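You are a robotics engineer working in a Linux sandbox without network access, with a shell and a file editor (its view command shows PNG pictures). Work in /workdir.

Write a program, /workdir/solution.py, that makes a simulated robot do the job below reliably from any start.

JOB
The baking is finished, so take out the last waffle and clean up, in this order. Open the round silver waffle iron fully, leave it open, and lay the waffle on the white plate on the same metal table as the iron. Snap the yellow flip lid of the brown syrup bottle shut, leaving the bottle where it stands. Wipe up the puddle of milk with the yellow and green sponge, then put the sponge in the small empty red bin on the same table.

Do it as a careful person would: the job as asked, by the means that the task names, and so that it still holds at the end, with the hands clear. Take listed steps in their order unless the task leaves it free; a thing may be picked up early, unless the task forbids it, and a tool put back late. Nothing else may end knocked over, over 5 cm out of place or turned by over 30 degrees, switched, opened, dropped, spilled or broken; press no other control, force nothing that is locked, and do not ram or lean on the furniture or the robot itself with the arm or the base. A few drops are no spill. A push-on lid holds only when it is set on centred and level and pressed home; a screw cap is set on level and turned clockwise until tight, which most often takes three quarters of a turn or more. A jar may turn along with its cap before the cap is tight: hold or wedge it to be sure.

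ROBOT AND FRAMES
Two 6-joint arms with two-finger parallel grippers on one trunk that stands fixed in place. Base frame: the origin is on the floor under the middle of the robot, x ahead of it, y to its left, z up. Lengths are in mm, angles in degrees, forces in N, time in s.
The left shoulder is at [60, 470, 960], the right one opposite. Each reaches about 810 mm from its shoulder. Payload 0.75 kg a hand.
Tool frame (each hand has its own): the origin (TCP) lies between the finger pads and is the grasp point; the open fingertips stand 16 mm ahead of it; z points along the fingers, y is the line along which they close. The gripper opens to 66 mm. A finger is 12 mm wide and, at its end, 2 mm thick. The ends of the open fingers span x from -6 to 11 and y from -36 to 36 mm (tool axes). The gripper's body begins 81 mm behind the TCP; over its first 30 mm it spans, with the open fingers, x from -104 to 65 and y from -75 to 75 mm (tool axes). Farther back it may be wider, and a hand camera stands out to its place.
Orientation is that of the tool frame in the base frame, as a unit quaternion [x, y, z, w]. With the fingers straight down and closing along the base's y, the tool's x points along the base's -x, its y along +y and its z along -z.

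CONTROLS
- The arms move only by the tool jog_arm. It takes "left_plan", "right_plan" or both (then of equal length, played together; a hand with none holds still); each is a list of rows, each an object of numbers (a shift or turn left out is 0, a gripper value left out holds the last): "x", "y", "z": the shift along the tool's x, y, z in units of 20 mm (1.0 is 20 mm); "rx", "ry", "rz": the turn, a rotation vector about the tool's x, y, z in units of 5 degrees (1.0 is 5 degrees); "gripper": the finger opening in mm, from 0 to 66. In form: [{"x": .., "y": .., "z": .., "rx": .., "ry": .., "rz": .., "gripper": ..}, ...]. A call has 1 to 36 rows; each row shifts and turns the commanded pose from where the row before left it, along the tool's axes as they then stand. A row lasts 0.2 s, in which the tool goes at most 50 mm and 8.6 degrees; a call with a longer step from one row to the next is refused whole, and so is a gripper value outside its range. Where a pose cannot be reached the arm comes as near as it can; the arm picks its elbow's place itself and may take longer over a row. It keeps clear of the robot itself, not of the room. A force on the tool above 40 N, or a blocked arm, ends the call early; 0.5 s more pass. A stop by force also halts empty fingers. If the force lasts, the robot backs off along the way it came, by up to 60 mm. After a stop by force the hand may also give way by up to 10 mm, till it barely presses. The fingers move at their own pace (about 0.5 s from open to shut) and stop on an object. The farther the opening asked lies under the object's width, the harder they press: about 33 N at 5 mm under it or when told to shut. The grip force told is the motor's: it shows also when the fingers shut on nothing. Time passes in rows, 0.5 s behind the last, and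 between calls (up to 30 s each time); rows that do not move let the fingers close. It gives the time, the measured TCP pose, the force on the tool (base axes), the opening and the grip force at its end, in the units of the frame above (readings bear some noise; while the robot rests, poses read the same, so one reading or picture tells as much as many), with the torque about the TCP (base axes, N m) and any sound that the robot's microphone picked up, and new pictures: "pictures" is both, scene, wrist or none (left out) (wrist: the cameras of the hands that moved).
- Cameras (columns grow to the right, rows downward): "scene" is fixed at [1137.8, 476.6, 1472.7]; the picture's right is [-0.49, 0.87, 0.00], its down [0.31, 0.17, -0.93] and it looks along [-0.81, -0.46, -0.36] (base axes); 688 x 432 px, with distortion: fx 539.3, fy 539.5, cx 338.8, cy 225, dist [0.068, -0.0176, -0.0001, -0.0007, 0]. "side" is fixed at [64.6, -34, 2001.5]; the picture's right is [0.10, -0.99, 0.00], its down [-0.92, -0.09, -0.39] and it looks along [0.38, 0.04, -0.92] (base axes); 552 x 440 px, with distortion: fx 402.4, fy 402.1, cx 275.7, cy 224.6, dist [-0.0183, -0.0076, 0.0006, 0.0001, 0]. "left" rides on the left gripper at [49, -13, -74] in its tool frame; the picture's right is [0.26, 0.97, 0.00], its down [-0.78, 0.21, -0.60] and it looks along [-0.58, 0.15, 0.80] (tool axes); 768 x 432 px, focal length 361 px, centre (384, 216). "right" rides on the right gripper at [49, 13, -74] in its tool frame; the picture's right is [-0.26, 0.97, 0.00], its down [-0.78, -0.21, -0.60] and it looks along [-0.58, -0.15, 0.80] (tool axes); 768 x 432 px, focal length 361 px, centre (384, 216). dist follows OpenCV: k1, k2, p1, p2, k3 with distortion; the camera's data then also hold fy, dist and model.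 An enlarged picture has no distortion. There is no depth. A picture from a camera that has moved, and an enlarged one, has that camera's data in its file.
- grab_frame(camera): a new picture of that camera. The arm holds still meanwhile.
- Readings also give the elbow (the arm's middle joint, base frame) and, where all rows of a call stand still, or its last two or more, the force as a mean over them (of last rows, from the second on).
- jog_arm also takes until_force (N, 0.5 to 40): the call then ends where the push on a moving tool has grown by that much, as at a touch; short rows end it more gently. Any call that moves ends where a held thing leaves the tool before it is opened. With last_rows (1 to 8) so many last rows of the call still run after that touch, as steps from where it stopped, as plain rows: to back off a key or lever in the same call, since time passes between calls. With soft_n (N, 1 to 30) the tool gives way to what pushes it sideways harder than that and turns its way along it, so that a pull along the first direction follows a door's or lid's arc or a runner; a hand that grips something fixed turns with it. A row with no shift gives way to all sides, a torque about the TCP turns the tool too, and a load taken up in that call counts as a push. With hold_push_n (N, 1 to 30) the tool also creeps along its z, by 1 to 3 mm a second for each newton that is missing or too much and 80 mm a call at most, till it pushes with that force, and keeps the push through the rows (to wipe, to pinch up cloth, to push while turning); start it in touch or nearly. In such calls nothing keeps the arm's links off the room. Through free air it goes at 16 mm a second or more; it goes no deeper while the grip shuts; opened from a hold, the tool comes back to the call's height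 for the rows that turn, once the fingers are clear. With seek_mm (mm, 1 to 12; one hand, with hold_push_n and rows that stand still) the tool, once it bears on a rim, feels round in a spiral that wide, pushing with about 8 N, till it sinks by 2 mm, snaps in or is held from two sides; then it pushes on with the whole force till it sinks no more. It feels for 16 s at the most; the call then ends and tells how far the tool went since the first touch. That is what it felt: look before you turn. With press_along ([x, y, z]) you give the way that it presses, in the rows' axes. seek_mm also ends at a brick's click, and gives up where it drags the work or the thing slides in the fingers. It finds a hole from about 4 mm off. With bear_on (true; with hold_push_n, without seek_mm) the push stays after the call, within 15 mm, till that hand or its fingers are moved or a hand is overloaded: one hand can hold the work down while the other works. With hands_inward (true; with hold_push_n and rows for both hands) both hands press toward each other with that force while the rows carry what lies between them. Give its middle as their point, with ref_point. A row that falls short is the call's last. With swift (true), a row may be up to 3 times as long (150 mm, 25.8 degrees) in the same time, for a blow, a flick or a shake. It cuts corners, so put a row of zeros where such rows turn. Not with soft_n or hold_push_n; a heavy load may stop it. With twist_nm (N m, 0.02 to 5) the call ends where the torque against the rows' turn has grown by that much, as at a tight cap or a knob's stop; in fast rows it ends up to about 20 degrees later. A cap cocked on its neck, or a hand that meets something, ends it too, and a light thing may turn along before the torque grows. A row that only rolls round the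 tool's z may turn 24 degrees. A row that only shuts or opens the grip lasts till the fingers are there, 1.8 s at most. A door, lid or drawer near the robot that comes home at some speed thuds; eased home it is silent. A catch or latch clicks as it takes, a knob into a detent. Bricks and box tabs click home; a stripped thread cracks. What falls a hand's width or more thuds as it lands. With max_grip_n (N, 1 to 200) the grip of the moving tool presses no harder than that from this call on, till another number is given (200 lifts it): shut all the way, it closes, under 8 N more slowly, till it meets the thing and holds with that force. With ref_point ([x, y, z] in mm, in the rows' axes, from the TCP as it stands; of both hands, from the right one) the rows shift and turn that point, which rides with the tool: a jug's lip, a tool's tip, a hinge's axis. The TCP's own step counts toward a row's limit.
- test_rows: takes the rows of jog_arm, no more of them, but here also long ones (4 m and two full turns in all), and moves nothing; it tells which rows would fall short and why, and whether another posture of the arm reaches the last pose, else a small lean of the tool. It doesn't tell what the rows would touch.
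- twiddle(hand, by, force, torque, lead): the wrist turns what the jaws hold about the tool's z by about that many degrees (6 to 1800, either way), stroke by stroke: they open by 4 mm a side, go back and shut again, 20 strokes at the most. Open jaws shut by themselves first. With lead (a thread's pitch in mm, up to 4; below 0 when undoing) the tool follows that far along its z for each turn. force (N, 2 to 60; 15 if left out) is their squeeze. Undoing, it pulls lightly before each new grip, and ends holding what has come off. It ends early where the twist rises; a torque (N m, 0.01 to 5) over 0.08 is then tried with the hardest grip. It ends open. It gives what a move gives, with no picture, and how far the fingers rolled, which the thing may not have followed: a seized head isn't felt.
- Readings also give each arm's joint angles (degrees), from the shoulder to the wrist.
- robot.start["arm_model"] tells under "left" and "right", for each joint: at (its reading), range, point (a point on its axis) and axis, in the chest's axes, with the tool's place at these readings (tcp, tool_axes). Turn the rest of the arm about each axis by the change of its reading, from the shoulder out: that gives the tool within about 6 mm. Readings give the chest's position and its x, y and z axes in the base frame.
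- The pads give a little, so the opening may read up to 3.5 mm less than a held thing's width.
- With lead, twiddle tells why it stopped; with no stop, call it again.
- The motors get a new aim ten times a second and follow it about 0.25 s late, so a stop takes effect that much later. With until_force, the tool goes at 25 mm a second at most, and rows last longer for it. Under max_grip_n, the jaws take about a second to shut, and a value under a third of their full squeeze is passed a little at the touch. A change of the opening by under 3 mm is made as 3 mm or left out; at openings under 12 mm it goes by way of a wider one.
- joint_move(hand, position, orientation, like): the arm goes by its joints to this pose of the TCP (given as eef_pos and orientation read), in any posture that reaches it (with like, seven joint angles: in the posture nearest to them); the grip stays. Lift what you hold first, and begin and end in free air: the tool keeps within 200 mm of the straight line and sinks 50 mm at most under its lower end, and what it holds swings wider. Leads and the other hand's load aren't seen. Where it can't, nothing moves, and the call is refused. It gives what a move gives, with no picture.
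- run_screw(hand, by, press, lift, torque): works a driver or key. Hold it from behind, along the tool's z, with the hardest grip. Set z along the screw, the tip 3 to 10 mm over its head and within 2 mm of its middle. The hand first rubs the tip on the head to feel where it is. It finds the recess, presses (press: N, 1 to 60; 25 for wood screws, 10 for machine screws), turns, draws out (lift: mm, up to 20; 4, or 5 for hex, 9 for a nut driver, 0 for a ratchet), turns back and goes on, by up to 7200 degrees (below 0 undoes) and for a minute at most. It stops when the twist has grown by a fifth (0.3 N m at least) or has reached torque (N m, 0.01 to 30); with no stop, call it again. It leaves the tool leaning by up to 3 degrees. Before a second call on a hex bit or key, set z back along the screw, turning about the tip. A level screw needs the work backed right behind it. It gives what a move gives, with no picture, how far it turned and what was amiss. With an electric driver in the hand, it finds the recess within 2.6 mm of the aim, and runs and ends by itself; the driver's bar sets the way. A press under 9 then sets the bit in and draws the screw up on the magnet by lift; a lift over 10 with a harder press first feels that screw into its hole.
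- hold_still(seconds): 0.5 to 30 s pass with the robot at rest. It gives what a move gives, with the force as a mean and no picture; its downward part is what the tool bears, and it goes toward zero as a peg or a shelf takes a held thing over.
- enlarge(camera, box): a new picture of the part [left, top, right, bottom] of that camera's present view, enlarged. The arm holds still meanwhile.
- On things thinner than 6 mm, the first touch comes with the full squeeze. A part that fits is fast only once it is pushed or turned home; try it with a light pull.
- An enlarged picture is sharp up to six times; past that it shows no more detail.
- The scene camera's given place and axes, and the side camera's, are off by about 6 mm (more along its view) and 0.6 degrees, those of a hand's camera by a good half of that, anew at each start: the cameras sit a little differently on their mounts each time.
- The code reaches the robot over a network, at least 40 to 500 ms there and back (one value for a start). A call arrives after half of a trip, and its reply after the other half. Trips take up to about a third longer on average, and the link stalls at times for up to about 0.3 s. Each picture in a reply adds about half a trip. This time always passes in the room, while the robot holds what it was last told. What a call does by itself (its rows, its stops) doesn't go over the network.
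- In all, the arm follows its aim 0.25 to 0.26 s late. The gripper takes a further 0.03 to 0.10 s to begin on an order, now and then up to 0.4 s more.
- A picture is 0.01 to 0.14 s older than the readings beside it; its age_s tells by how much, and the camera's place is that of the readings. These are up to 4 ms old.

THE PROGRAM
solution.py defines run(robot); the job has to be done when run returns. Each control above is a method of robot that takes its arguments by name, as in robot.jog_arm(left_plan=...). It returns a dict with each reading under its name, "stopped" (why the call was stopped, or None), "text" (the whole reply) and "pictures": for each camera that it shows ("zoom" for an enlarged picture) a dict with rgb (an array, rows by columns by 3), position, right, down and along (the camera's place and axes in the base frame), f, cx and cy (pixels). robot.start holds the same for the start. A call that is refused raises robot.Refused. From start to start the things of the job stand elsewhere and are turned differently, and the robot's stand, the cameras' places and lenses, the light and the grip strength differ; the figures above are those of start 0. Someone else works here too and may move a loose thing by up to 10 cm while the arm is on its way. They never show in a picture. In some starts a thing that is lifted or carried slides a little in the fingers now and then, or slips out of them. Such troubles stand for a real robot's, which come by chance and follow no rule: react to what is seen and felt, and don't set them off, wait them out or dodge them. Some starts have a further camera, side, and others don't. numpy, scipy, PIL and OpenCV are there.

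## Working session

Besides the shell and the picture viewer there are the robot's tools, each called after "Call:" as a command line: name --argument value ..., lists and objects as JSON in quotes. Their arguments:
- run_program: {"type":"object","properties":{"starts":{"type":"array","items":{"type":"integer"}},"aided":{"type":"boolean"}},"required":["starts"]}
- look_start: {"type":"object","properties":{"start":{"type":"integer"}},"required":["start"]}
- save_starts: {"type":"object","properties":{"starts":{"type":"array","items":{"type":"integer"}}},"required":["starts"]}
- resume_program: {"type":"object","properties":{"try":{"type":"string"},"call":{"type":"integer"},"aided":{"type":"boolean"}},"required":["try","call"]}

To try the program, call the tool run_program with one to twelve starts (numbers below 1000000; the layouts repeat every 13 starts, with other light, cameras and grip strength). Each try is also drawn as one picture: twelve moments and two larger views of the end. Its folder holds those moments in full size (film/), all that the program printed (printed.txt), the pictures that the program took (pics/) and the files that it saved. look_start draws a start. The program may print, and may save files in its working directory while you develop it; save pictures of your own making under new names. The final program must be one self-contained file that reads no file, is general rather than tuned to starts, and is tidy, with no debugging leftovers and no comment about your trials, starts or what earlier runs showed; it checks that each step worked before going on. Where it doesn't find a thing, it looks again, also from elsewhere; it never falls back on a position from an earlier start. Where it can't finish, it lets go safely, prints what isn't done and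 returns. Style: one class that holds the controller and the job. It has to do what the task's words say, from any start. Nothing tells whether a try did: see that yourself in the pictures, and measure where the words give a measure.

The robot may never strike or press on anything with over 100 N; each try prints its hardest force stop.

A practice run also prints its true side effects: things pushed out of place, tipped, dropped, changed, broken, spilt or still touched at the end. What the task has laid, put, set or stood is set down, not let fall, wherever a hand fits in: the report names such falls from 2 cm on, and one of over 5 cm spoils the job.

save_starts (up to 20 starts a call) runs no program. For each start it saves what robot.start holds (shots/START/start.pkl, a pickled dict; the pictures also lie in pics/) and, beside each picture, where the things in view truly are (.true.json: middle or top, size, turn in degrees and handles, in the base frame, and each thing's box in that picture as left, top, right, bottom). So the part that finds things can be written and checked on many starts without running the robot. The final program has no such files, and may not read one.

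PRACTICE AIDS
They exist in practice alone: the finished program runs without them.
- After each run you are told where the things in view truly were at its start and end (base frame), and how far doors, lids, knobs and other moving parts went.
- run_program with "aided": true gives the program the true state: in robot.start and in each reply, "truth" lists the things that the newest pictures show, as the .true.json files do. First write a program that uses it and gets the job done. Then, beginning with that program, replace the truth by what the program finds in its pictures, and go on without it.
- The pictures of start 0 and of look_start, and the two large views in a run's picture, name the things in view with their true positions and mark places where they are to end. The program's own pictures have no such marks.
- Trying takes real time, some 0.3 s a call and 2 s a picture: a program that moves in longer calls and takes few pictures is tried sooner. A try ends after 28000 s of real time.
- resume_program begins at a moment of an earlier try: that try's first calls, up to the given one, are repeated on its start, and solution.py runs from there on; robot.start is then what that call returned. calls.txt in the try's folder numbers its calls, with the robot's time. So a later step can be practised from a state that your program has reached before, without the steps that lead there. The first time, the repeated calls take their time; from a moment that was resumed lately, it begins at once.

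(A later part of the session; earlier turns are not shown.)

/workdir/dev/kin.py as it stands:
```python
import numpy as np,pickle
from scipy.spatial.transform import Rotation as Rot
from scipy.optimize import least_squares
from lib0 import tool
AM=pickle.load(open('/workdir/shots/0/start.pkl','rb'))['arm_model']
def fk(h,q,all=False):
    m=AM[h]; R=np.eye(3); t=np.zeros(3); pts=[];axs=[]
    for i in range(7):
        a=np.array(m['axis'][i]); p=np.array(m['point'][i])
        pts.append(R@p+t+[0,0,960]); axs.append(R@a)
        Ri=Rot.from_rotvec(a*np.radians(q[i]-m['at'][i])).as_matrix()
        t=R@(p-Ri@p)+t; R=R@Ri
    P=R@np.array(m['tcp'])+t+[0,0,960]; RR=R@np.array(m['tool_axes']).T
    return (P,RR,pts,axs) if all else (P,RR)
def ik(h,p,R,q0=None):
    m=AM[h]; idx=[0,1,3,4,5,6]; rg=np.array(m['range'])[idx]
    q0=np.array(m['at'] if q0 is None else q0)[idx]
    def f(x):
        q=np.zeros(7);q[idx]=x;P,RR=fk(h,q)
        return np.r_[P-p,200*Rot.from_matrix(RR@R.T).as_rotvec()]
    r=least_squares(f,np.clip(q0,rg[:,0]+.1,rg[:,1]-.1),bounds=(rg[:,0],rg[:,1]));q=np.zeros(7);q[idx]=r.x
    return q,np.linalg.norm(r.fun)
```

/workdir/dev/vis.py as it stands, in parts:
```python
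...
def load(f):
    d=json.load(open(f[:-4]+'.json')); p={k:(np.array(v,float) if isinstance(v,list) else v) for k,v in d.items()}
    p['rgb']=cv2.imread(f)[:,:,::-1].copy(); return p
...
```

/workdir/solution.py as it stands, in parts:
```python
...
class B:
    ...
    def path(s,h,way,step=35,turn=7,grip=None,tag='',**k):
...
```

```bash
cd /workdir
cat > dev/base.py <<'E'
from types import SimpleNamespace

import cv2
import numpy as np
from scipy.optimize import least_squares
from scipy.spatial.transform import Rotation

HANDS = ("left", "right")
JOINTS = [0, 1, 3, 4, 5, 6]
UP = np.array([0.0, 0.0, 1.0])


def turned(vector):
    """Rotation matrix of a rotation vector in degrees."""
    return cv2.Rodrigues(np.radians(np.asarray(vector, float)))[0]


def turn_of(matrix):
    """Rotation vector, in degrees, of a rotation matrix."""
    return Rotation.from_matrix(matrix).as_rotvec(degrees=True)


def heading(azimuth):
    """Level unit vector at an azimuth."""
    return np.array([np.cos(np.radians(azimuth)), np.sin(np.radians(azimuth)), 0.0])


def tool(azimuth, pitch, roll=0.0):
    """Tool axes with the fingers pointing at an azimuth, pitched below level and rolled."""
    return turned([0, 0, azimuth]) @ turned([0, 90 + pitch, 0]) @ turned([0, 0, roll])


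def soften(residuals, scale):
    """Residuals whose squares grow only slowly for outliers."""
    return np.sign(residuals) * scale * np.sqrt(np.log1p((residuals / scale) ** 2))


class Base:
    def __init__(self, robot):
        self.robot = robot
        self.reading = dict(robot.start)
        self.model = robot.start["arm_model"]
        self.chest = np.array(robot.start["chest position"], float)
        self.error = {hand: np.zeros(12) for hand in HANDS}
        self.shift = {hand: np.zeros(3) for hand in HANDS}
        self.lead, self.command, self.goal = {}, {}, {}
        for hand in HANDS:
            self.adopt_pose(hand, sag=0.4)

    # ---------------------------------------------------------------- kinematics

    def chain(self, hand, angles):
        """Tool position, tool axes and Jacobian (per degree) at six joint angles."""
        model = self.model[hand]
        axes, origin, pivots, hinges = np.eye(3), self.chest, [], []
        for joint, angle in zip(JOINTS, angles):
            point, axis = np.array(model["point"][joint]), np.array(model["axis"][joint])
            pivots.append(origin + axes @ point)
            hinges.append(axes @ axis)
            axes = axes @ turned(axis * (angle - model["at"][joint]))
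            origin = pivots[-1] - axes @ point
        position = origin + axes @ model["tcp"]
        jacobian = np.vstack([np.radians(np.cross(hinges, position - pivots)).T, np.transpose(hinges)])
        return position, axes @ Rotation.from_matrix(np.transpose(model["tool_axes"])).as_matrix(), jacobian

    def solve(self, hand, position, axes, angles):
        """Joint angles near the given ones at which the model has this pose."""
        low, high = np.array(self.model[hand]["range"])[JOINTS].T
        for _ in range(25):
            at, facing, jacobian = self.chain(hand, angles)
            miss = np.r_[position - at, turn_of(axes @ facing.T)]
            if np.abs(miss).max() < 0.01:
                break
            step = np.linalg.solve(jacobian.T @ jacobian + 1e-3 * np.eye(6), jacobian.T @ miss)
            angles = np.clip(angles + step * min(1.0, 15 / np.abs(step).max()), low - 5, high + 5)
        return angles

    def angles(self, hand):
        """Joint angles as read, freed of noise by the steadier pose reading."""
        axes = Rotation.from_quat(self.reading[hand + "_orientation"]).as_matrix()
        rough = np.array(self.reading[hand + "_joint angles"], float)[JOINTS]
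        return self.solve(hand, np.array(self.reading[hand + "_eef_pos"], float), axes, rough)

    def pose(self, hand, angles=None):
        """Calibrated tool pose at these joint readings (the present ones if none are given)."""
        angles = self.angles(hand) if angles is None else angles
        position, axes, _ = self.chain(hand, angles + self.error[hand][:6])
        return position + self.shift[hand], axes

    def angles_for(self, hand, position, axes, near):
        """Joint readings at which the tool truly has this pose."""
        offsets = self.error[hand][:6]
        return self.solve(hand, position - self.shift[hand], axes, near + offsets) - offsets

    # -------------------------------------------------------------------- motion

    def adopt_pose(self, hand, sag=0.0):
        """Take the measured pose as the commanded one."""
        self.goal[hand] = self.angles(hand)
        self.lead[hand] = np.array([0, 0, -sag, 0, 0, 0.0])
        self.command[hand] = self.chain(hand, self.goal[hand] + self.lead[hand])[:2]

    def drag(self, hand, angles, way):
        """How far each joint trails its command while it turns that way."""
        reach = np.linalg.norm((self.chain(hand, angles)[0] - self.chest - self.model[hand]["point"][0])[:2])
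        return np.where(way > 0, [0.2, 0.2, 0.2, 0.6, 0.3, 0.2], [-0.3, -0.0046 * reach, -0.9, -0.35, -0.3, -0.3])

    def rows_to(self, hand, angles, opening=None):
        """Rows that take the command to these joint angles."""
        (start, facing), (position, axes, _) = self.command[hand], self.chain(hand, angles)
        turn = turn_of(facing.T @ axes)
        count = int(max(np.linalg.norm(position - start) / 49, np.linalg.norm(turn) / 8.4)) + 1
        rows = []
        for i in range(count):
            shift = (facing @ turned(turn * i / count)).T @ (position - start)
            values = np.r_[shift / 20, turn / 5] / count
            rows.append(dict(zip(("x", "y", "z", "rx", "ry", "rz"), values.tolist())))
            if opening is not None:
                rows[-1]["gripper"] = float(opening)
        self.command[hand] = position, axes
        return rows

    def play(self, hand, rows, **options):
        """Play rows; False if the arm was stopped on the way."""
        for first in range(0, len(rows), 36):
            reply = self.robot.jog_arm(**{hand + "_plan": rows[first:first + 36]}, **options)
            self.reading.update(reply)
            if reply["stopped"]:
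                print('STOP', reply['text'][:400])
                self.adopt_pose(hand)
                return False
        return True

    def move(self, hand, way, step=35.0, turn=6.5, opening=None, **options):
        """Go through poses on straight lines, with the command ahead by the joints' drag."""
        rows, angles = [], self.goal[hand]
        start, facing = self.pose(hand, angles)
        for position, axes in way:
            swing = turn_of(facing.T @ axes)
            count = int(max(np.linalg.norm(position - start) / step, np.linalg.norm(swing) / turn)) + 1
            for part in np.arange(1, count + 1) / count:
                ahead = self.angles_for(hand, start + part * (position - start), facing @ turned(part * swing), angles)
                taken_up = 1 - np.exp(-np.abs(ahead - angles) / 0.3)
                self.lead[hand] += (self.drag(hand, ahead, ahead - angles) - self.lead[hand]) * taken_up
                rows += self.rows_to(hand, ahead + self.lead[hand], opening)
                angles = ahead
            start, facing = np.array(position, float), axes
        self.goal[hand] = angles
        return self.play(hand, rows, **options)

    def settle(self, hand, within=1.2):
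        """In free air, correct the command until the tool rests at its goal."""
        goal = self.goal[hand]
        for _ in range(5):
            angles = self.angles(hand)
            if np.linalg.norm(self.pose(hand, goal)[0] - self.pose(hand, angles)[0]) < within:
                break
            miss = goal - angles
            least = 0.7 * self.drag(hand, goal, miss)
            lead = self.lead[hand] + 0.8 * miss
            self.lead[hand] = np.where((np.abs(miss) > 0.12) & (np.sign(miss) * (least - lead) > 0), least, lead)
            if not self.play(hand, self.rows_to(hand, goal + self.lead[hand])):
                break

    def look(self, hand):
        """A new picture from a hand's camera, with the posture in which it was taken."""
        self.reading.update(self.robot.hold_still(seconds=0.5))
        picture = self.robot.grab_frame(camera=hand)["pictures"][hand]
        return dict(picture, hand=hand, angles=self.angles(hand))
E
cat > dev/e5.py <<'E'
import pickle
np.set_printoptions(precision=1,suppress=True,linewidth=200)
def run(robot):
    b=Base(robot); log=[]; E=[]
    def go(h,p,a,pic=True,settle=False):
        b.move(h,[(np.array(p,float),tool(*a))]); e=b.pose(h)[0]-p
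        if settle:
            t=b.reading['time']; b.settle(h); print(e,b.pose(h)[0]-p,round(b.reading['time']-t,1))
        E.append(e)
        if pic: log.append(dict(b.look(h),cmd=b.goal[h]+b.lead[h],goal=b.goal[h]))
    y=[t for t in robot.start['truth'] if t['name']=='waffle iron lid'][0]['pivot'][1]
    for p,a in [((400,-380,1150),(90,90,0)),((330,-330,1150),(55,90,0)),((280,-340,1150),(15,90,0)),((280,-220,1150),(15,90,0)),((280,-100,1150),(15,90,0)),((330,-80,1130),(-25,90,0)),((380,-200,1150),(15,102,0)),((300,-150,1150),(20,70,30)),((250,-250,1250),(25,75,0)),((330,-280,1150),(10,70,-40)),((350,-280,1150),(5,55,-80)),((330,-230,1140),(0,35,-90)),((300,-170,1140),(0,15,-90))]:
        go('right',p,a)
    go('right',(300,y+15,1130),(5,30,-90),False)
    go('right',(310,y+10,1030),(5,40,-90),settle=True)
    go('right',(310,y+15,980),(5,12,-90),settle=True)
    go('right',(300,y+15,940),(5,10,-90),settle=True)
    go('right',(280,y+15,1130),(5,40,-90),False)
    go('right',(300,-400,1160),(0,90,0),False)
    for p,a in [((280,280,1150),(-15,90,0)),((280,100,1150),(-15,90,0)),((330,80,1130),(-55,90,0)),((420,120,1130),(-100,90,0)),((330,220,1150),(-60,80,0)),((380,200,1140),(-20,60,50)),((280,120,1230),(-50,70,0)),((360,20,1140),(-60,70,-20)),((360,0,1140),(-70,60,-55)),((380,-30,1140),(-60,55,-90)),((380,60,1140),(-80,35,-90))]:
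        go('left',p,a)
    go('left',(400,y+70,1040),(-52,55,-90),settle=True)
    go('left',(400,y+70,1010),(-52,42,-90),settle=True)
    print(np.abs(E).mean(0),np.abs(E).max(0))
    pickle.dump(dict(start=robot.start,log=log),open('log.pkl','wb'))
E
cat dev/base.py dev/e5.py > solution.py; python3 -c "
import sys; sys.path.insert(0,'dev')
import base,lib0,numpy as np
print(np.abs(base.tool(20,40,-60)-lib0.tool(20,40,-60)).max())"
```

```text
4.440892098500626e-16
```

Call:
run_program --starts '[4,7,10,21,2,16]' --aided true

```text
start 4: the program ran to its end; ended at 136 s after 113 calls; force stops 1, the hardest at 40 N; side effects: plate was pushed out of place; plate is still touched; sponge was laid on the spill, not wiped over it; picture: runs/016_start4/film.png
truly, at the start (base frame, mm): waffle iron lid middle [480.0, -100.0, 925.0], turned to -0.0 degrees (shut 0.0, open 100.0); side plate middle [395.0, 70.0, 860.0], turned -90.0 degrees; maple flavour bottle flip lid middle [340.0, -164.0, 1037.0], turned to 70.0 degrees (shut 0.0, open 150.0); sponge middle [361.0, -354.0, 866.0]; red bin top [505.0, -310.0, 854.0], turned -90.0 degrees; maple flavour bottle middle [340.0, -180.0, 933.0], turned 0.0 degrees; small bin middle [505.0, -310.0, 878.0], turned -90.0 degrees
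truly, at the end (base frame, mm): waffle iron lid middle [495.0, -104.0, 925.0], turned to -0.0 degrees (shut 0.0, open 100.0); side plate middle [203.0, 129.0, 842.0], turned -35.0 degrees; maple flavour bottle flip lid middle [340.0, -164.0, 1037.0], turned to 70.0 degrees (shut 0.0, open 150.0); sponge middle [361.0, -354.0, 866.0]; red bin top [505.0, -310.0, 854.0], turned -90.0 degrees; browning dial middle [505.0, -105.0, 954.0], turned to 0.0 degrees (shut 0.0, open 240.0); rear pull cord middle [478.0, 15.0, 864.0]; front pull cord middle [481.0, 10.0, 860.0]; waffle iron middle [499.0, -105.0, 876.0], turned -95.0 degrees; maple flavour bottle middle [340.0, -180.0, 933.0], turned 0.0 degrees; lid pull block middle [631.0, 38.0, 868.0], turned -89.0 degrees; small bin middle [505.0, -310.0, 878.0], turned -90.0 degrees; batter tub middle [717.0, 141.0, 895.0], turned -93.0 degrees; paper towel middle [756.0, -69.0, 852.0], its own corners [[560.0, 61.0, 850.0], [566.0, -206.0, 851.0], [948.0, -204.0, 850.0], [949.0, 65.0, 854.0]], 100% lying open; waffle iron cord middle [762.0, -84.0, 862.0]
truly, parts that move: waffle iron lid turns from 0 (shut) to 100 (open) degrees: -0 at the start, -0 to -0 on the way, -0 at the end; maple flavour bottle flip lid turns from 0 (shut) to 150 (open) degrees: 70 at the start, 70 to 70 on the way, 70 at the end; browning dial turns from 0 (shut) to 240 (open) degrees: 0 at the start, 0 to 0 on the way, 0 at the end
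[ 6.2 30.7 -1.3] [-14.   -9.6 -25.9] 4.9
[ 8.6 31.4  1. ] [ -6.5 -14.4 -14.4] 5.3
[11.4 27.7 -2.7] [-7.2 -2.6 -6.1] 4.7
STOP time: 126.8
left_eef_pos: [227.0, 211.4, 864.3]
left_orientation: [-0.307, 0.938, 0.156, -0.045]
left_ft_force: [-7.6, 11.6, 2.8]
left_wrist_torque: [-0.35, -0.19, 0.08]
left_opening: 65.5
left_gripper_force: 0.0
left_joint angles: [56.9, 14.6, 0.0, 112.7, 0.4, 71.4, 92.9]
left_elbow: [133.1, 358.0, 1235.2]
left hand out of reach, approached as far as the arm can: row 3 (row 3: the arm would meet 
[ -51.3   78.1 -154.8] [-173.   241.4 -175.7] 3.4
[ 0.8 -2.6 -0.6] [ 1.2  1.6 -0.8] 4.1
[18.1 29.  60.3] [128.5 183.  346.4]

start 7: the program ran to its end; ended at 127 s after 109 calls; force stops 1, the hardest at 40 N; side effects: plate tipped; plate on the floor; plate was pushed out of place; plate is still touched; sponge was laid on the spill, not wiped over it; picture: runs/016_start7/film.png
truly, at the start (base frame, mm): waffle iron lid middle [480.0, -100.0, 925.0], turned to -0.0 degrees (shut 0.0, open 100.0); side plate middle [395.0, 70.0, 860.0], turned -90.0 degrees; maple flavour bottle flip lid middle [340.0, -164.0, 1037.0], turned to 70.0 degrees (shut 0.0, open 150.0); sponge middle [354.0, -355.0, 866.0]; red bin top [505.0, -310.0, 854.0], turned -90.0 degrees; maple flavour bottle middle [340.0, -180.0, 933.0], turned 0.0 degrees; small bin middle [505.0, -310.0, 878.0], turned -90.0 degrees
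truly, at the end (base frame, mm): waffle iron lid middle [486.0, -106.0, 925.0], turned to -0.0 degrees (shut 0.0, open 100.0); side plate middle [208.0, -11.0, 80.0], turned -90.0 degrees; maple flavour bottle flip lid middle [340.0, -164.0, 1037.0], turned to 70.0 degrees (shut 0.0, open 150.0); sponge middle [354.0, -355.0, 866.0]; red bin top [505.0, -310.0, 854.0], turned -90.0 degrees; browning dial middle [496.0, -107.0, 954.0], turned to 0.0 degrees (shut 0.0, open 240.0); rear pull cord middle [472.0, 11.0, 864.0]; front pull cord middle [467.0, 3.0, 860.0]; waffle iron middle [491.0, -106.0, 876.0], turned -92.0 degrees; maple flavour bottle middle [340.0, -180.0, 933.0], turned 0.0 degrees; lid pull block middle [630.0, 39.0, 868.0], turned -90.0 degrees; small bin middle [505.0, -310.0, 878.0], turned -90.0 degrees; batter tub middle [713.0, 138.0, 895.0], turned -92.0 degrees; waffle iron cord middle [757.0, -81.0, 862.0]; paper towel middle [755.0, -69.0, 851.0], its own corners [[560.0, 64.0, 851.0], [562.0, -206.0, 851.0], [949.0, -203.0, 850.0], [946.0, 66.0, 854.0]], 100% lying open
truly, parts that move: waffle iron lid turns from 0 (shut) to 100 (open) degrees: -0 at the start, -0 to -0 on the way, -0 at the end; maple flavour bottle flip lid turns from 0 (shut) to 150 (open) degrees: 70 at the start, 70 to 70 on the way, 70 at the end; browning dial turns from 0 (shut) to 240 (open) degrees: 0 at the start, 0 to 0 on the way, 0 at the end
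[ 3.5 29.9 -2.2] [-12.1 -10.1 -25.2] 4.6
[10.1 31.1 -1.4] [ -2.6 -17.4 -14. ] 5.1
[11.3 29.3 -5.4] [-7.1 -0.1 -3.2] 4.3
STOP time: 120.3
left_eef_pos: [284.8, 141.8, 878.4]
left_orientation: [-0.311, 0.935, 0.171, -0.031]
left_ft_force: [-6.8, 10.4, -2.3]
left_wrist_torque: [-0.26, -0.07, 0.05]
left_opening: 66.1
left_gripper_force: 0.0
left_joint angles: [56.5, 28.4, 0.0, 87.1, -1.7, 84.4, 93.6]
left_elbow: [168.0, 307.0, 1195.1]
right_eef_pos: [252.3, -362.2, 1160.1]
right_orientation: [0.075, 0.997, 0.009, 0.03]
righ
[ -51.3   78.1 -154. ] [-115.2  171.8 -161.6] 2.2
[ 0.2 -2.6  9.3] [-0.2 -0.9  0.6] 1.5
[18.2 29.  59.5] [127.5 182.9 343.1]

start 10: the program ran to its end; ended at 125 s after 110 calls; force stops 0; side effects: sponge was laid on the spill, not wiped over it; picture: runs/016_start10/film.png
truly, at the start (base frame, mm): waffle iron lid middle [480.0, -150.0, 925.0], turned to -0.0 degrees (shut 0.0, open 100.0); side plate middle [374.0, 98.0, 860.0], turned 3.0 degrees; maple flavour bottle flip lid middle [340.0, -214.0, 1037.0], turned to 70.0 degrees (shut 0.0, open 150.0); sponge middle [360.0, -397.0, 866.0]; red bin top [505.0, -360.0, 854.0], turned -90.0 degrees; maple flavour bottle middle [340.0, -230.0, 933.0], turned 0.0 degrees; small bin middle [505.0, -360.0, 878.0], turned -90.0 degrees; browning dial middle [490.0, -150.0, 954.0], turned to 0.0 degrees (shut 0.0, open 240.0); skewer fork middle [632.0, 624.0, 871.0], turned -91.0 degrees
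truly, at the end (base frame, mm): waffle iron lid middle [480.0, -150.0, 925.0], turned to -0.0 degrees (shut 0.0, open 100.0); side plate middle [374.0, 98.0, 860.0], turned 3.0 degrees; maple flavour bottle flip lid middle [340.0, -214.0, 1037.0], turned to 70.0 degrees (shut 0.0, open 150.0); sponge middle [360.0, -397.0, 866.0]; red bin top [505.0, -360.0, 854.0], turned -90.0 degrees; browning dial middle [490.0, -150.0, 954.0], turned to 0.0 degrees (shut 0.0, open 240.0); waffle iron middle [484.0, -150.0, 876.0], turned -90.0 degrees; front pull cord middle [485.0, -51.0, 860.0]; rear pull cord middle [491.0, -41.0, 865.0]; maple flavour bottle middle [340.0, -230.0, 933.0], turned 0.0 degrees; lid pull block middle [630.0, -10.0, 868.0], turned -90.0 degrees; small bin middle [505.0, -360.0, 878.0], turned -90.0 degrees; batter tub middle [708.0, 87.0, 895.0], turned -90.0 degrees; waffle iron cord middle [756.0, -124.0, 862.0]; paper towel middle [754.0, -119.0, 851.0], its own corners [[560.0, 16.0, 851.0], [560.0, -254.0, 851.0], [949.0, -253.0, 850.0], [946.0, 16.0, 854.0]], 100% lying open; paper towel middle [728.0, -340.0, 850.0], its own corners [[558.0, -230.0, 850.0], [558.0, -450.0, 850.0], [898.0, -450.0, 850.0], [898.0, -230.0, 850.0]], 100% lying open
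truly, parts that move: waffle iron lid turns from 0 (shut) to 100 (open) degrees: -0 at the start, -0 to -0 on the way, -0 at the end; maple flavour bottle flip lid turns from 0 (shut) to 150 (open) degrees: 70 at the start, 70 to 70 on the way, 70 at the end; browning dial turns from 0 (shut) to 240 (open) degrees: 0 at the start, 0 to 0 on the way, 0 at the end
[-2.3 30.3 -1.2] [-18.5   1.2 -17.5] 5.5
[ 3.5 32.6  0.1] [ -9.2 -16.8  -7.2] 5.6
[ 2.7 27.5 -3.4] [ -4.5 -14.1  -7.1] 4.9
[ 0.6 -1.7 -4. ] [ 0.6 -0.9 -5.6] 4.7
[0.3 0.8 0.7] [0.3 0.8 0.7] 0.0
[ 7.8 14.   2.5] [42.6 43.7 11.8]

start 21: the program ran to its end; ended at 146 s after 111 calls; force stops 1, the hardest at 42 N; side effects: plate on the floor; plate was pushed out of place; sponge was laid on the spill, not wiped over it; picture: runs/016_start21/film.png
truly, at the start (base frame, mm): waffle iron lid middle [480.0, -100.0, 925.0], turned to -0.0 degrees (shut 0.0, open 100.0); side plate middle [385.0, 133.0, 860.0], turned -84.0 degrees; maple flavour bottle flip lid middle [340.0, -164.0, 1037.0], turned to 70.0 degrees (shut 0.0, open 150.0); sponge middle [370.0, -360.0, 866.0]; red bin top [505.0, -310.0, 854.0], turned -90.0 degrees; maple flavour bottle middle [340.0, -180.0, 933.0], turned 0.0 degrees; small bin middle [505.0, -310.0, 878.0], turned -90.0 degrees
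truly, at the end (base frame, mm): waffle iron lid middle [488.0, -110.0, 925.0], turned to -0.0 degrees (shut 0.0, open 100.0); side plate middle [170.0, 385.0, 10.0], turned 21.0 degrees; maple flavour bottle flip lid middle [340.0, -164.0, 1037.0], turned to 70.0 degrees (shut 0.0, open 150.0); sponge middle [370.0, -360.0, 866.0]; red bin top [505.0, -310.0, 854.0], turned -90.0 degrees; rear pull cord middle [491.0, 7.0, 864.0]; front pull cord middle [486.0, -2.0, 860.0]; maple flavour bottle middle [340.0, -180.0, 933.0], turned 0.0 degrees; waffle iron middle [492.0, -110.0, 876.0], turned -93.0 degrees; browning dial middle [498.0, -110.0, 954.0], turned to 0.0 degrees (shut 0.0, open 240.0); lid pull block middle [630.0, 38.0, 868.0], turned -89.0 degrees; small bin middle [505.0, -310.0, 878.0], turned -90.0 degrees; batter tub middle [717.0, 139.0, 895.0], turned -92.0 degrees
truly, parts that move: waffle iron lid turns from 0 (shut) to 100 (open) degrees: -0 at the start, -0 to -0 on the way, -0 at the end; maple flavour bottle flip lid turns from 0 (shut) to 150 (open) degrees: 70 at the start, 70 to 70 on the way, 70 at the end; browning dial turns from 0 (shut) to 240 (open) degrees: 0 at the start, 0 to 0 on the way, 0 at the end; control cabinet door turns from 0 (shut) to 115 (open) degrees: 0 at the start, 0 to 0 on the way, 0 at the end; cabinet latch turns from 0 (shut) to 90 (open) degrees: -0 at the start, -0 to -0 on the way, -0 at the end
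[ 5.  30.4 -1.7] [-12.   -9.7 -24.6] 5.3
[ 9.3 31.  -1.8] [-8.2  0.6 -5. ] 5.2
[11.5 29.5 -4.2] [-6.7 -1.2 -3.9] 5.4
[ -53.5   78.  -155.4] [-211.4  305.  -205.8] 5.6
STOP time: 144.6
left_eef_pos: [284.0, 192.5, 877.0]
left_orientation: [-0.301, 0.924, 0.235, -0.012]
left_ft_force: [5.7, -11.0, 8.7]
left_wrist_torque: [-0.06, -0.08, -0.15]
left_opening: 65.4
left_gripper_force: 0.1
left_joint angles: [54.7, 25.9, 0.0, 94.0, -6.4, 86.7, 92.7]
left_elbow: [166.8, 319.1, 1204.0]
right_eef_pos: [252.0, -363.3, 1160.3]
right_orientation: [0.073, 0.997, 0.008, 0.031]
rig
[-199.8  316.5 -173.3] [-116.   222.5 -133. ] 1.6
[24.8 38.8 64.8] [199.8 316.5 345. ]

start 2: the program ran to its end; ended at 124 s after 111 calls; force stops 0; side effects: sponge was laid on the spill, not wiped over it; picture: runs/016_start2/film.png
truly, at the start (base frame, mm): waffle iron lid middle [480.0, -100.0, 925.0], turned to -0.0 degrees (shut 0.0, open 100.0); side plate middle [392.0, 193.0, 860.0], turned 168.0 degrees; maple flavour bottle flip lid middle [340.0, -164.0, 1037.0], turned to 70.0 degrees (shut 0.0, open 150.0); sponge middle [355.0, -348.0, 866.0]; red bin top [505.0, -310.0, 854.0], turned -90.0 degrees; maple flavour bottle middle [340.0, -180.0, 933.0], turned 0.0 degrees; small bin middle [505.0, -310.0, 878.0], turned -90.0 degrees
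truly, at the end (base frame, mm): waffle iron lid middle [480.0, -100.0, 925.0], turned to -0.0 degrees (shut 0.0, open 100.0); side plate middle [392.0, 193.0, 860.0], turned 168.0 degrees; maple flavour bottle flip lid middle [340.0, -164.0, 1037.0], turned to 70.0 degrees (shut 0.0, open 150.0); sponge middle [355.0, -348.0, 866.0]; red bin top [505.0, -310.0, 854.0], turned -90.0 degrees; browning dial middle [490.0, -100.0, 954.0], turned to 0.0 degrees (shut 0.0, open 240.0); waffle iron middle [484.0, -100.0, 876.0], turned -90.0 degrees; front pull cord middle [485.0, -1.0, 860.0]; rear pull cord middle [491.0, 9.0, 865.0]; maple flavour bottle middle [340.0, -180.0, 933.0], turned 0.0 degrees; lid pull block middle [630.0, 40.0, 868.0], turned -90.0 degrees; small bin middle [505.0, -310.0, 878.0], turned -90.0 degrees; batter tub middle [708.0, 137.0, 895.0], turned -90.0 degrees; waffle iron cord middle [756.0, -74.0, 862.0]; paper towel middle [754.0, -69.0, 851.0], its own corners [[560.0, 66.0, 851.0], [560.0, -204.0, 851.0], [949.0, -203.0, 850.0], [946.0, 66.0, 854.0]], 100% lying open; paper towel middle [728.0, -290.0, 850.0], its own corners [[558.0, -180.0, 850.0], [558.0, -400.0, 850.0], [898.0, -400.0, 850.0], [898.0, -180.0, 850.0]], 100% lying open
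truly, parts that move: waffle iron lid turns from 0 (shut) to 100 (open) degrees: -0 at the start, -0 to -0 on the way, -0 at the end; maple flavour bottle flip lid turns from 0 (shut) to 150 (open) degrees: 70 at the start, 70 to 70 on the way, 70 at the end; browning dial turns from 0 (shut) to 240 (open) degrees: 0 at the start, 0 to 0 on the way, 0 at the end
[ 5.  32.1 -1.5] [-11.9  -9.  -23.9] 5.3
[ 9.3 32.   1.3] [ -4.2 -18.3 -14.7] 5.6
[11.6 29.6 -5.5] [-5.8 -0.9 -4.8] 5.3
[-1.9  2.3 -4.5] [-0.  -0.3 -1.1] 0.9
[-0.2  1.7  2.9] [-0.5  1.3 -2.6] 4.4
[ 8.2 14.1  2.4] [44.5 44.8  9.8]

start 16: the program ran to its end; ended at 154 s after 111 calls; force stops 1, the hardest at 52 N; side effects: plate tipped; plate on the floor; plate was pushed out of place; sponge was laid on the spill, not wiped over it; picture: runs/016_start16/film.png
truly, at the start (base frame, mm): waffle iron lid middle [480.0, -100.0, 925.0], turned to -0.0 degrees (shut 0.0, open 100.0); side plate middle [414.0, 192.0, 860.0], turned -152.0 degrees; maple flavour bottle flip lid middle [340.0, -164.0, 1037.0], turned to 70.0 degrees (shut 0.0, open 150.0); sponge middle [353.0, -369.0, 866.0]; red bin top [496.0, -324.0, 854.0], turned 2.0 degrees; maple flavour bottle middle [340.0, -180.0, 933.0], turned 0.0 degrees; small bin middle [496.0, -324.0, 878.0], turned 2.0 degrees
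truly, at the end (base frame, mm): waffle iron lid middle [485.0, -127.0, 925.0], turned to -0.0 degrees (shut 0.0, open 100.0); side plate middle [115.0, 229.0, 44.0], turned -3.0 degrees; maple flavour bottle flip lid middle [339.0, -171.0, 1037.0], turned to 70.0 degrees (shut 0.0, open 150.0); sponge middle [353.0, -369.0, 866.0]; red bin top [496.0, -324.0, 854.0], turned 2.0 degrees; maple flavour bottle middle [336.0, -186.0, 933.0], turned -8.0 degrees; rear pull cord middle [490.0, 2.0, 865.0]; front pull cord middle [486.0, -7.0, 860.0]; spare breaker middle [318.0, 440.0, 606.0], turned to -30.0 degrees (shut -30.0, open 30.0); small bin middle [496.0, -324.0, 878.0], turned 2.0 degrees; browning dial middle [495.0, -128.0, 954.0], turned to 0.0 degrees (shut 0.0, open 240.0); lid pull block middle [629.0, 33.0, 868.0], turned -90.0 degrees; waffle iron middle [489.0, -128.0, 876.0], turned -93.0 degrees; control cabinet door middle [280.0, 421.0, 470.0], turned to -0.0 degrees (shut 0.0, open 115.0)
truly, parts that move: waffle iron lid turns from 0 (shut) to 100 (open) degrees: -0 at the start, -0 to -0 on the way, -0 at the end; maple flavour bottle flip lid turns from 0 (shut) to 150 (open) degrees: 70 at the start, 70 to 70 on the way, 70 at the end; browning dial turns from 0 (shut) to 240 (open) degrees: 0 at the start, 0 to 0 on the way, 0 at the end; control cabinet door turns from 0 (shut) to 115 (open) degrees: -0 at the start, -0 to -0 on the way, -0 at the end; cabinet latch turns from 0 (shut) to 90 (open) degrees: -0 at the start, -0 to -0 on the way, -0 at the end; spare breaker turns from -30 (shut) to 30 (open) degrees: -30 at the start, -30 to -30 on the way, -30 at the end
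[ 7.9 44.6  4.8] [-17.9 -13.3 -29.2] 6.5
[13.5 40.9  3.1] [ -6.  -16.5 -14.6] 6.4
[18.1 41.9  1.8] [ -5.7 -27.1 -11.4] 5.8
[ -50.9   77.7 -154.5] [-216.5  308.7 -204.3] 5.8
STOP time: 152.5
left_eef_pos: [264.0, 228.6, 863.9]
left_orientation: [-0.31, 0.915, 0.257, -0.011]
left_ft_force: [0.5, -4.8, 9.0]
left_wrist_torque: [0.01, -0.13, -0.06]
left_opening: 64.2
left_gripper_force: 0.1
left_joint angles: [54.3, 22.4, 0.0, 103.9, -7.1, 82.8, 94.5]
left_elbow: [158.9, 332.0, 1215.2]
right_eef_pos: [237.0, -347.9, 1162.1]
right_orientation: [0.099, 0.994, 0.013, 0.042]
right
[-200.3  327.4 -172.1] [-136.   258.6 -146.1] 1.7
[26.8 44.3 65.9] [200.3 327.4 345.8]
```

```bash
cd /workdir && cut -c1-260 runs/016_start4/calls.txt | grep -v "hold_still\|grab_frame" | head -14; cat > /tmp/t.py <<'E'
import pickle,numpy as np
np.set_printoptions(precision=1,suppress=True,linewidth=200)
for s in (4,2):
  d=pickle.load(open(f'runs/016_start{s}/log.pkl','rb'))
  for i,l in enumerate(d['log']): 
    if s==4 or i>22: print(i,l['hand'],l['goal'],l['cmd']-l['angles'])
E
python3 /tmp/t.py
```

```text
1 3.5 s jog_arm
4 6.6 s jog_arm
7 9.9 s jog_arm
10 12.7 s jog_arm
13 15.4 s jog_arm
16 18.7 s jog_arm
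19 21.9 s jog_arm
22 25.3 s jog_arm
25 28.4 s jog_arm
28 31.5 s jog_arm
31 34.6 s jog_arm
34 37.3 s jog_arm
37 40.0 s jog_arm
40 42.4 s jog_arm
0 right [ 14.9   1.2  71.1  -0.1 107.7 -75.2] [ 0.   0.4 -0.6  0.2  0.  -0.1]
1 right [ 27.4  -8.2  81.9  -0.  106.4 -27.6] [-0.  -1.5 -0.1  0.2 -0.2  0.3]
2 right [ 30.6 -17.2  90.6   0.  106.6  15.6] [-0.1 -1.2 -0.   0.1  0.1  0.2]
3 right [ 48.7  -2.5  75.6   0.  107.   33.6] [-0.4  0.1 -0.8  0.2  0.2 -0.4]
4 right [ 59.3  20.3  44.3   0.  115.5  44.2] [-0.3  0.8 -2.1  0.2  0.7 -0.2]
5 right [ 55.3  34.1  24.9   0.  121.   80.3] [-0.3 -0.5  0.2  0.2 -0.3  0.2]
6 right [ 38.   29.3  30.2   6.2 131.   26.6] [ -3.9   2.1  -5.7   0.6   7.  -11.9]
7 right [ 59.4  -0.9  76.  -12.5  89.2  67.7] [ -6.8  -6.9   5.    6.9  -2.1 -13.7]
8 right [ 54.2 -10.8  64.6  -7.9 112.9  25.2] [-15.   -4.4   0.5   9.2   0.4 -19.4]
9 right [ 41.3 -15.2  91.2 -10.3  86.8  -9.7] [-12.4  -1.2  -0.9   8.   -2.1 -19.7]
10 right [ 45.7 -19.5  99.7 -23.   73.2 -37.9] [-13.5  -3.5   0.7  11.2  -7.6 -21.3]
11 right [ 66.1 -18.2 109.9 -53.1  69.6 -12.9] [ -8.3  -7.6   5.8   4.8 -11.8 -12.7]
12 right [ 81.1  -8.8 113.  -77.3  78.   11.7] [ -3.4 -11.3  10.4  -0.  -11.7  -3.5]
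13 right [ 75.1   6.7 101.3 -53.6  63.5   1.8] [ -3.2 -12.   11.3   1.1 -10.   -7.3]
14 right [ 81.5  18.6 114.2 -90.2  72.   41.3] [ -1.5 -11.6  13.7  -6.8  -8.7   3.9]
15 right [ 83.2  25.  115.7 -92.7  74.8  49.9] [ -1.7 -11.5  14.1  -7.6  -8.5   4.7]
16 left [ 40.8 -10.7  84.5   0.  106.3  25.8] [-0.4  0.7 -1.   0.3 -0.5 -0.4]
17 left [ 59.3  20.2  44.4   0.  115.4  44.2] [-0.2 -0.2 -0.2  0.3  0.2 -0.2]
18 left [ 55.3  33.9  25.2   0.  120.9   0.3] [-0.3 -0.3 -0.4  0.1  0.1 -0.7]
19 left [ 44.2  48.   -0.4  -0.  131.  -55.9] [ -0.4  10.2 -24.7   0.2  12.2  -0.3]
20 left [ 46.6  75.   -3.   43.4 131.   67. ] [  0.   14.6 -32.2   8.1  12.7  12.9]
21 left [  37.6   75.    -3.   -35.9  131.  -105.8] [ -0.9  14.3 -30.6  -5.6  12.9 -10.1]
22 left [ 62.   75.   -3.    0.7 131.   27.5] [  0.   13.7 -29.3   0.4  14.8  -0.4]
23 left [ 55.9  75.   -3.    2.3 131.   18.5] [ -0.6  14.3 -29.7   0.4  14.9   1.4]
24 left [ 55.6  75.   -3.   11.1 131.   54.1] [  0.2  14.2 -30.2   1.7  14.9   3.3]
25 left [ 56.7  64.4  -3.    2.2 118.7  88.3] [ -0.2  12.2 -30.1   0.3  14.8   0.4]
26 left [ 47.8  75.   -3.   40.1 131.  123.4] [ -0.2  14.9 -32.6   7.4  13.4  12.2]
27 left [ 56.9  14.6 112.8   0.4  71.4  92.9] [ 0.  -0.2  0.2  0.  -0.2 -0. ]
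28 left [ 57.   21.6  82.6  -7.8  28.1 100.2] [ 0.1 -2.7  1.1  0.2 -0.9  0.3]
23 left [55.8 32.2 28.7  1.5 99.1 16.2] [-0.4  1.  -2.9  0.3  1.1  0. ]
24 left [54.8 24.8 44.7  7.7 81.6 40.5] [-0.3 -2.3  0.3  0.3 -0.6  0.4]
25 left [56.8 29.9 37.9  1.9 77.2 86.9] [-0.1  0.3 -1.5  0.1  0.2  0.2]
26 left [40.5  4.6 85.4 42.3 50.9 34.8] [-0.4 -1.6 -0.2  0.9 -0.2 -0.6]
27 left [56.7 27.2 62.  -3.2 55.9 95.6] [-0.1  0.4 -1.8 -0.   0.6  0.1]
28 left [ 57.   21.6  82.6  -7.8  28.1 100.2] [-0.1 -2.1 -0.5  0.3  0.1 -0.2]
```

```bash
cd /workdir && python3 - <<'E'
s=open('dev/base.py').read()
s=s.replace('''        low, high = np.array(self.model[hand]["range"])[JOINTS].T
        for _ in range(25):''','''        for _ in range(25):''')
s=s.replace('np.clip(angles + step * min(1.0, 15 / np.abs(step).max()), low - 5, high + 5)','angles + step * min(1.0, 15 / np.abs(step).max())')
s=s.replace('''        return self.solve(hand, position - self.shift[hand], axes, near + offsets) - offsets
''','''        angles = self.solve(hand, position - self.shift[hand], axes, near + offsets) - offsets
        low, high = np.array(self.model[hand]["range"])[JOINTS].T
        within = np.all((angles > low + [2, 2, 10, 2, 2, 2]) & (angles < high - 2))
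        if not within or np.linalg.norm(self.pose(hand, angles)[0] - position) > 1:
            raise Setback(f"the {hand} hand cannot reach {np.round(position)}")
        return angles
''')
s=s.replace('class Base:','''class Setback(Exception):
    """A step did not work out."""


class Base:''')
s=s.replace('''            if reply["stopped"]:
                print('STOP', reply['text'][:400])''','''            if reply["stopped"] or "out of reach" in reply["text"]:
                print('STOP', reply['stopped'], [l for l in reply['text'].splitlines() if not l.startswith(('left_','right_','chest','time'))])''')
a=s.index('        rows, angles = [], self.goal[hand]'); b=s.index('    def settle')
s=s[:a]+'''        rows = []
        for angles in self.postures(hand, way, step, turn):
            change = angles - self.goal[hand]
            self.lead[hand] += (self.drag(hand, angles, change) - self.lead[hand]) * (1 - np.exp(-np.abs(change) / 0.3))
            self.goal[hand] = angles
            rows += self.rows_to(hand, angles + self.lead[hand], opening)
        return self.play(hand, rows, **options)

    def postures(self, hand, way, step=35.0, turn=6.5):
        """Joint readings along straight lines through poses; raises if one is out of reach."""
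        chain = [self.goal[hand]]
        start, facing = self.pose(hand, chain[0])
        for position, axes in way:
            swing = turn_of(facing.T @ axes)
            count = int(max(np.linalg.norm(position - start) / step, np.linalg.norm(swing) / turn)) + 1
            for part in np.arange(1, count + 1) / count:
                chain.append(self.angles_for(hand, start + part * (position - start), facing @ turned(part * swing), chain[-1]))
            start, facing = np.array(position, float), axes
        return chain[1:]

'''+s[b:]
open('dev/base.py','w').write(s)
E
cat > dev/off.py <<'E'
import pickle,sys,numpy as np
sys.path.insert(0,'/workdir/dev')
from types import SimpleNamespace
np.set_printoptions(precision=1,suppress=True,linewidth=200)
def fake(s=0): return SimpleNamespace(start=pickle.load(open(f'/workdir/shots/{s}/start.pkl','rb')))
def show(b,h,L):
    from base import tool,Setback
    q=b.goal[h]
    for p,a in L:
        R=tool(*a); p=np.array(p,float)
        c=p+R@[49,13 if h=='right' else -13,-74]; d=R@[-.58,-.15 if h=='right' else .15,.8]
        try: q=b.angles_for(h,p,R,q); print(p,a,q.round(0),'looks at',(c+d*(880-c[2])/d[2])[:2].round(0))
        except Setback as e: print(p,a,'XXX')
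E
cat > /tmp/t.py <<'E'
import sys; sys.path.insert(0,'dev')
from off import *
from base import *
b=Base(fake())
show(b,'right',[((420,-400,1150),(90,90,0)),((330,-350,1150),(55,90,0)),((280,-340,1150),(15,90,0)),((280,-220,1150),(15,90,0)),((280,-110,1150),(15,90,0)),((300,-130,1130),(-20,90,0)),((340,-300,1130),(35,100,0)),((280,-150,1150),(30,75,30)),((200,-280,1230),(35,85,0)),((300,-300,1150),(10,75,-30)),((370,-300,1150),(5,60,-75)),((330,-260,1140),(0,40,-95)),((300,-200,1140),(-5,20,-100))])
show(b,'left',[((280,280,1150),(-15,90,0)),((280,110,1150),(-15,90,0)),((300,110,1100),(-55,90,0)),((400,160,1080),(-90,90,0)),((300,250,1180),(-60,85,0)),((350,160,1100),(-20,65,45)),((280,140,1120),(-15,40,85)),((330,60,1100),(-60,75,-10)),((340,20,1100),(-75,62,-50)),((370,-20,1100),(-65,52,-85)),((380,60,1100),(-80,35,-95)),((400,-30,1040),(-52,55,-90)),((400,-80,1040),(-52,55,-90)),((440,-80,915),(-52,55,-90)),((400,-80,1010),(-52,42,-90))])
E
python3 /tmp/t.py
```

```text
[ 420. -400. 1150.] (90, 90, 0) [ 11.   4.  67.  -0. 108. -79.] looks at [ 472. -200.]
[ 330. -350. 1150.] (55, 90, 0) [ 24. -10.  84.  -0. 106. -31.] looks at [ 487. -215.]
[ 280. -340. 1150.] (15, 90, 0) [ 31. -17.  91.   0. 107.  16.] looks at [ 487. -338.]
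[ 280. -220. 1150.] (15, 90, 0) [ 49.  -3.  76.   0. 107.  34.] looks at [ 487. -218.]
[ 280. -110. 1150.] (15, 90, 0) [ 59.  18.  48.   0. 114.  44.] looks at [ 487. -108.]
[ 300. -130. 1130.] (-20, 90, 0) [ 55.  14.  58.   0. 108.  75.] looks at [ 458. -238.]
[ 340. -300. 1130.] (35, 100, 0) [ 32.   2.  75.  -1. 113.  -4.] looks at [ 468. -263.]
[ 280. -150. 1150.] (30, 75, 30) [59. -1. 75. -7. 93. 58.] looks at [ 590. -173.]
[ 200. -280. 1230.] (35, 85, 0) [ 55. -17.  74.  -2. 119.  19.] looks at [ 494. -161.]
[ 300. -300. 1150.] (10, 75, -30) [ 40. -19.  93.  -8.  92.  -1.] looks at [ 619. -171.]
[ 370. -300. 1150.] (5, 60, -75) [ 37. -17.  95. -16.  76. -42.] looks at [673.  -9.]
[ 330. -260. 1140.] (0, 40, -95) [ 61. -22. 111. -46.  69. -26.] looks at [732.  96.]
[ 300. -200. 1140.] (-5, 20, -100) [ 79. -12. 113. -71.  81.  -1.] looks at [1226.  403.]
[ 280.  280. 1150.] (-15, 90, 0) [ 41. -11.  85.   0. 106.  26.] looks at [487. 278.]
[ 280.  110. 1150.] (-15, 90, 0) [ 59.  18.  48.   0. 114.  44.] looks at [487. 108.]
[ 300.  110. 1100.] (-55, 90, 0) [ 56.  16.  61.  -0. 103.   1.] looks at [429.  -0.]
[ 400.  160. 1080.] (-90, 90, 0) [ 42.  22.  56.  -0. 102. -48.] looks at [438.  10.]
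[ 300.  250. 1180.] (-60, 85, 0) [ 42.  -5.  73.   2. 108. -18.] looks at [486.  51.]
[ 350.  160. 1100.] (-20, 65, 45) [ 53.  -1.  88. -14.  73. -10.] looks at [638. -89.]
[ 280.  140. 1120.] (-15, 40, 85) [ 76. -11. 105. -47.  66. -12.] looks at [ 660. -357.]
[ 330.   60. 1100.] (-60, 75, -10) [56. 17. 60.  1. 87.  6.] looks at [ 537. -122.]
[ 340.   20. 1100.] (-75, 62, -50) [55. 17. 64. 10. 73. 29.] looks at [ 601. -148.]
[ 370.  -20. 1100.] (-65, 52, -85) [56. 20. 63.  7. 60. 74.] looks at [600. -58.]
[ 380.   60. 1100.] (-80, 35, -95) [40.  5. 92. 47. 46. 33.] looks at [613. -91.]
[ 400.  -30. 1040.] (-52, 55, -90) [57. 27. 62. -3. 56. 96.] looks at [546.  -7.]
[ 400.  -80. 1040.] (-52, 55, -90) [60. 40. 41. -5. 65. 98.] looks at [546. -57.]
[440. -80. 915.] (-52, 55, -90) [56. 46. 53. -3. 46. 95.] looks at [474. -72.]
[ 400.  -80. 1010.] (-52, 42, -90) [ 60.  30.  68. -11.  34. 104.] looks at [556. -83.]
```

```bash
cd /workdir && python3 - <<'E'
import re
s=open('dev/e5.py').read()
L=s.split('\n'); idx=[i for i,l in enumerate(L) if l.startswith('    for p,a in')]
L[idx[0]]="    for p,a in [((420,-400,1150),(90,90,0)),((330,-350,1150),(55,90,0)),((280,-340,1150),(15,90,0)),((280,-220,1150),(15,90,0)),((280,-110,1150),(15,90,0)),((300,-130,1130),(-20,90,0)),((340,-300,1130),(35,100,0)),((280,-150,1150),(30,75,30)),((200,-280,1230),(35,85,0)),((300,-300,1150),(10,75,-30)),((370,-300,1150),(-5,60,-70)),((330,-260,1140),(-10,40,-95)),((300,-200,1140),(-10,20,-110))]:"
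L[idx[1]]="    for p,a in [((280,280,1150),(-15,90,0)),((280,110,1150),(-15,90,0)),((300,110,1100),(-55,90,0)),((400,160,1080),(-90,90,0)),((300,250,1180),(-60,85,0)),((350,160,1100),(-20,65,45)),((280,140,1120),(-5,45,85)),((330,60,1100),(-60,75,-10)),((340,20,1100),(-75,62,-50)),((370,-20,1100),(-65,52,-85)),((380,60,1100),(-80,35,-95))]:"
open('dev/e5.py','w').write('\n'.join(L))
E
cat dev/base.py dev/e5.py > solution.py
```

```text
(no output)
```

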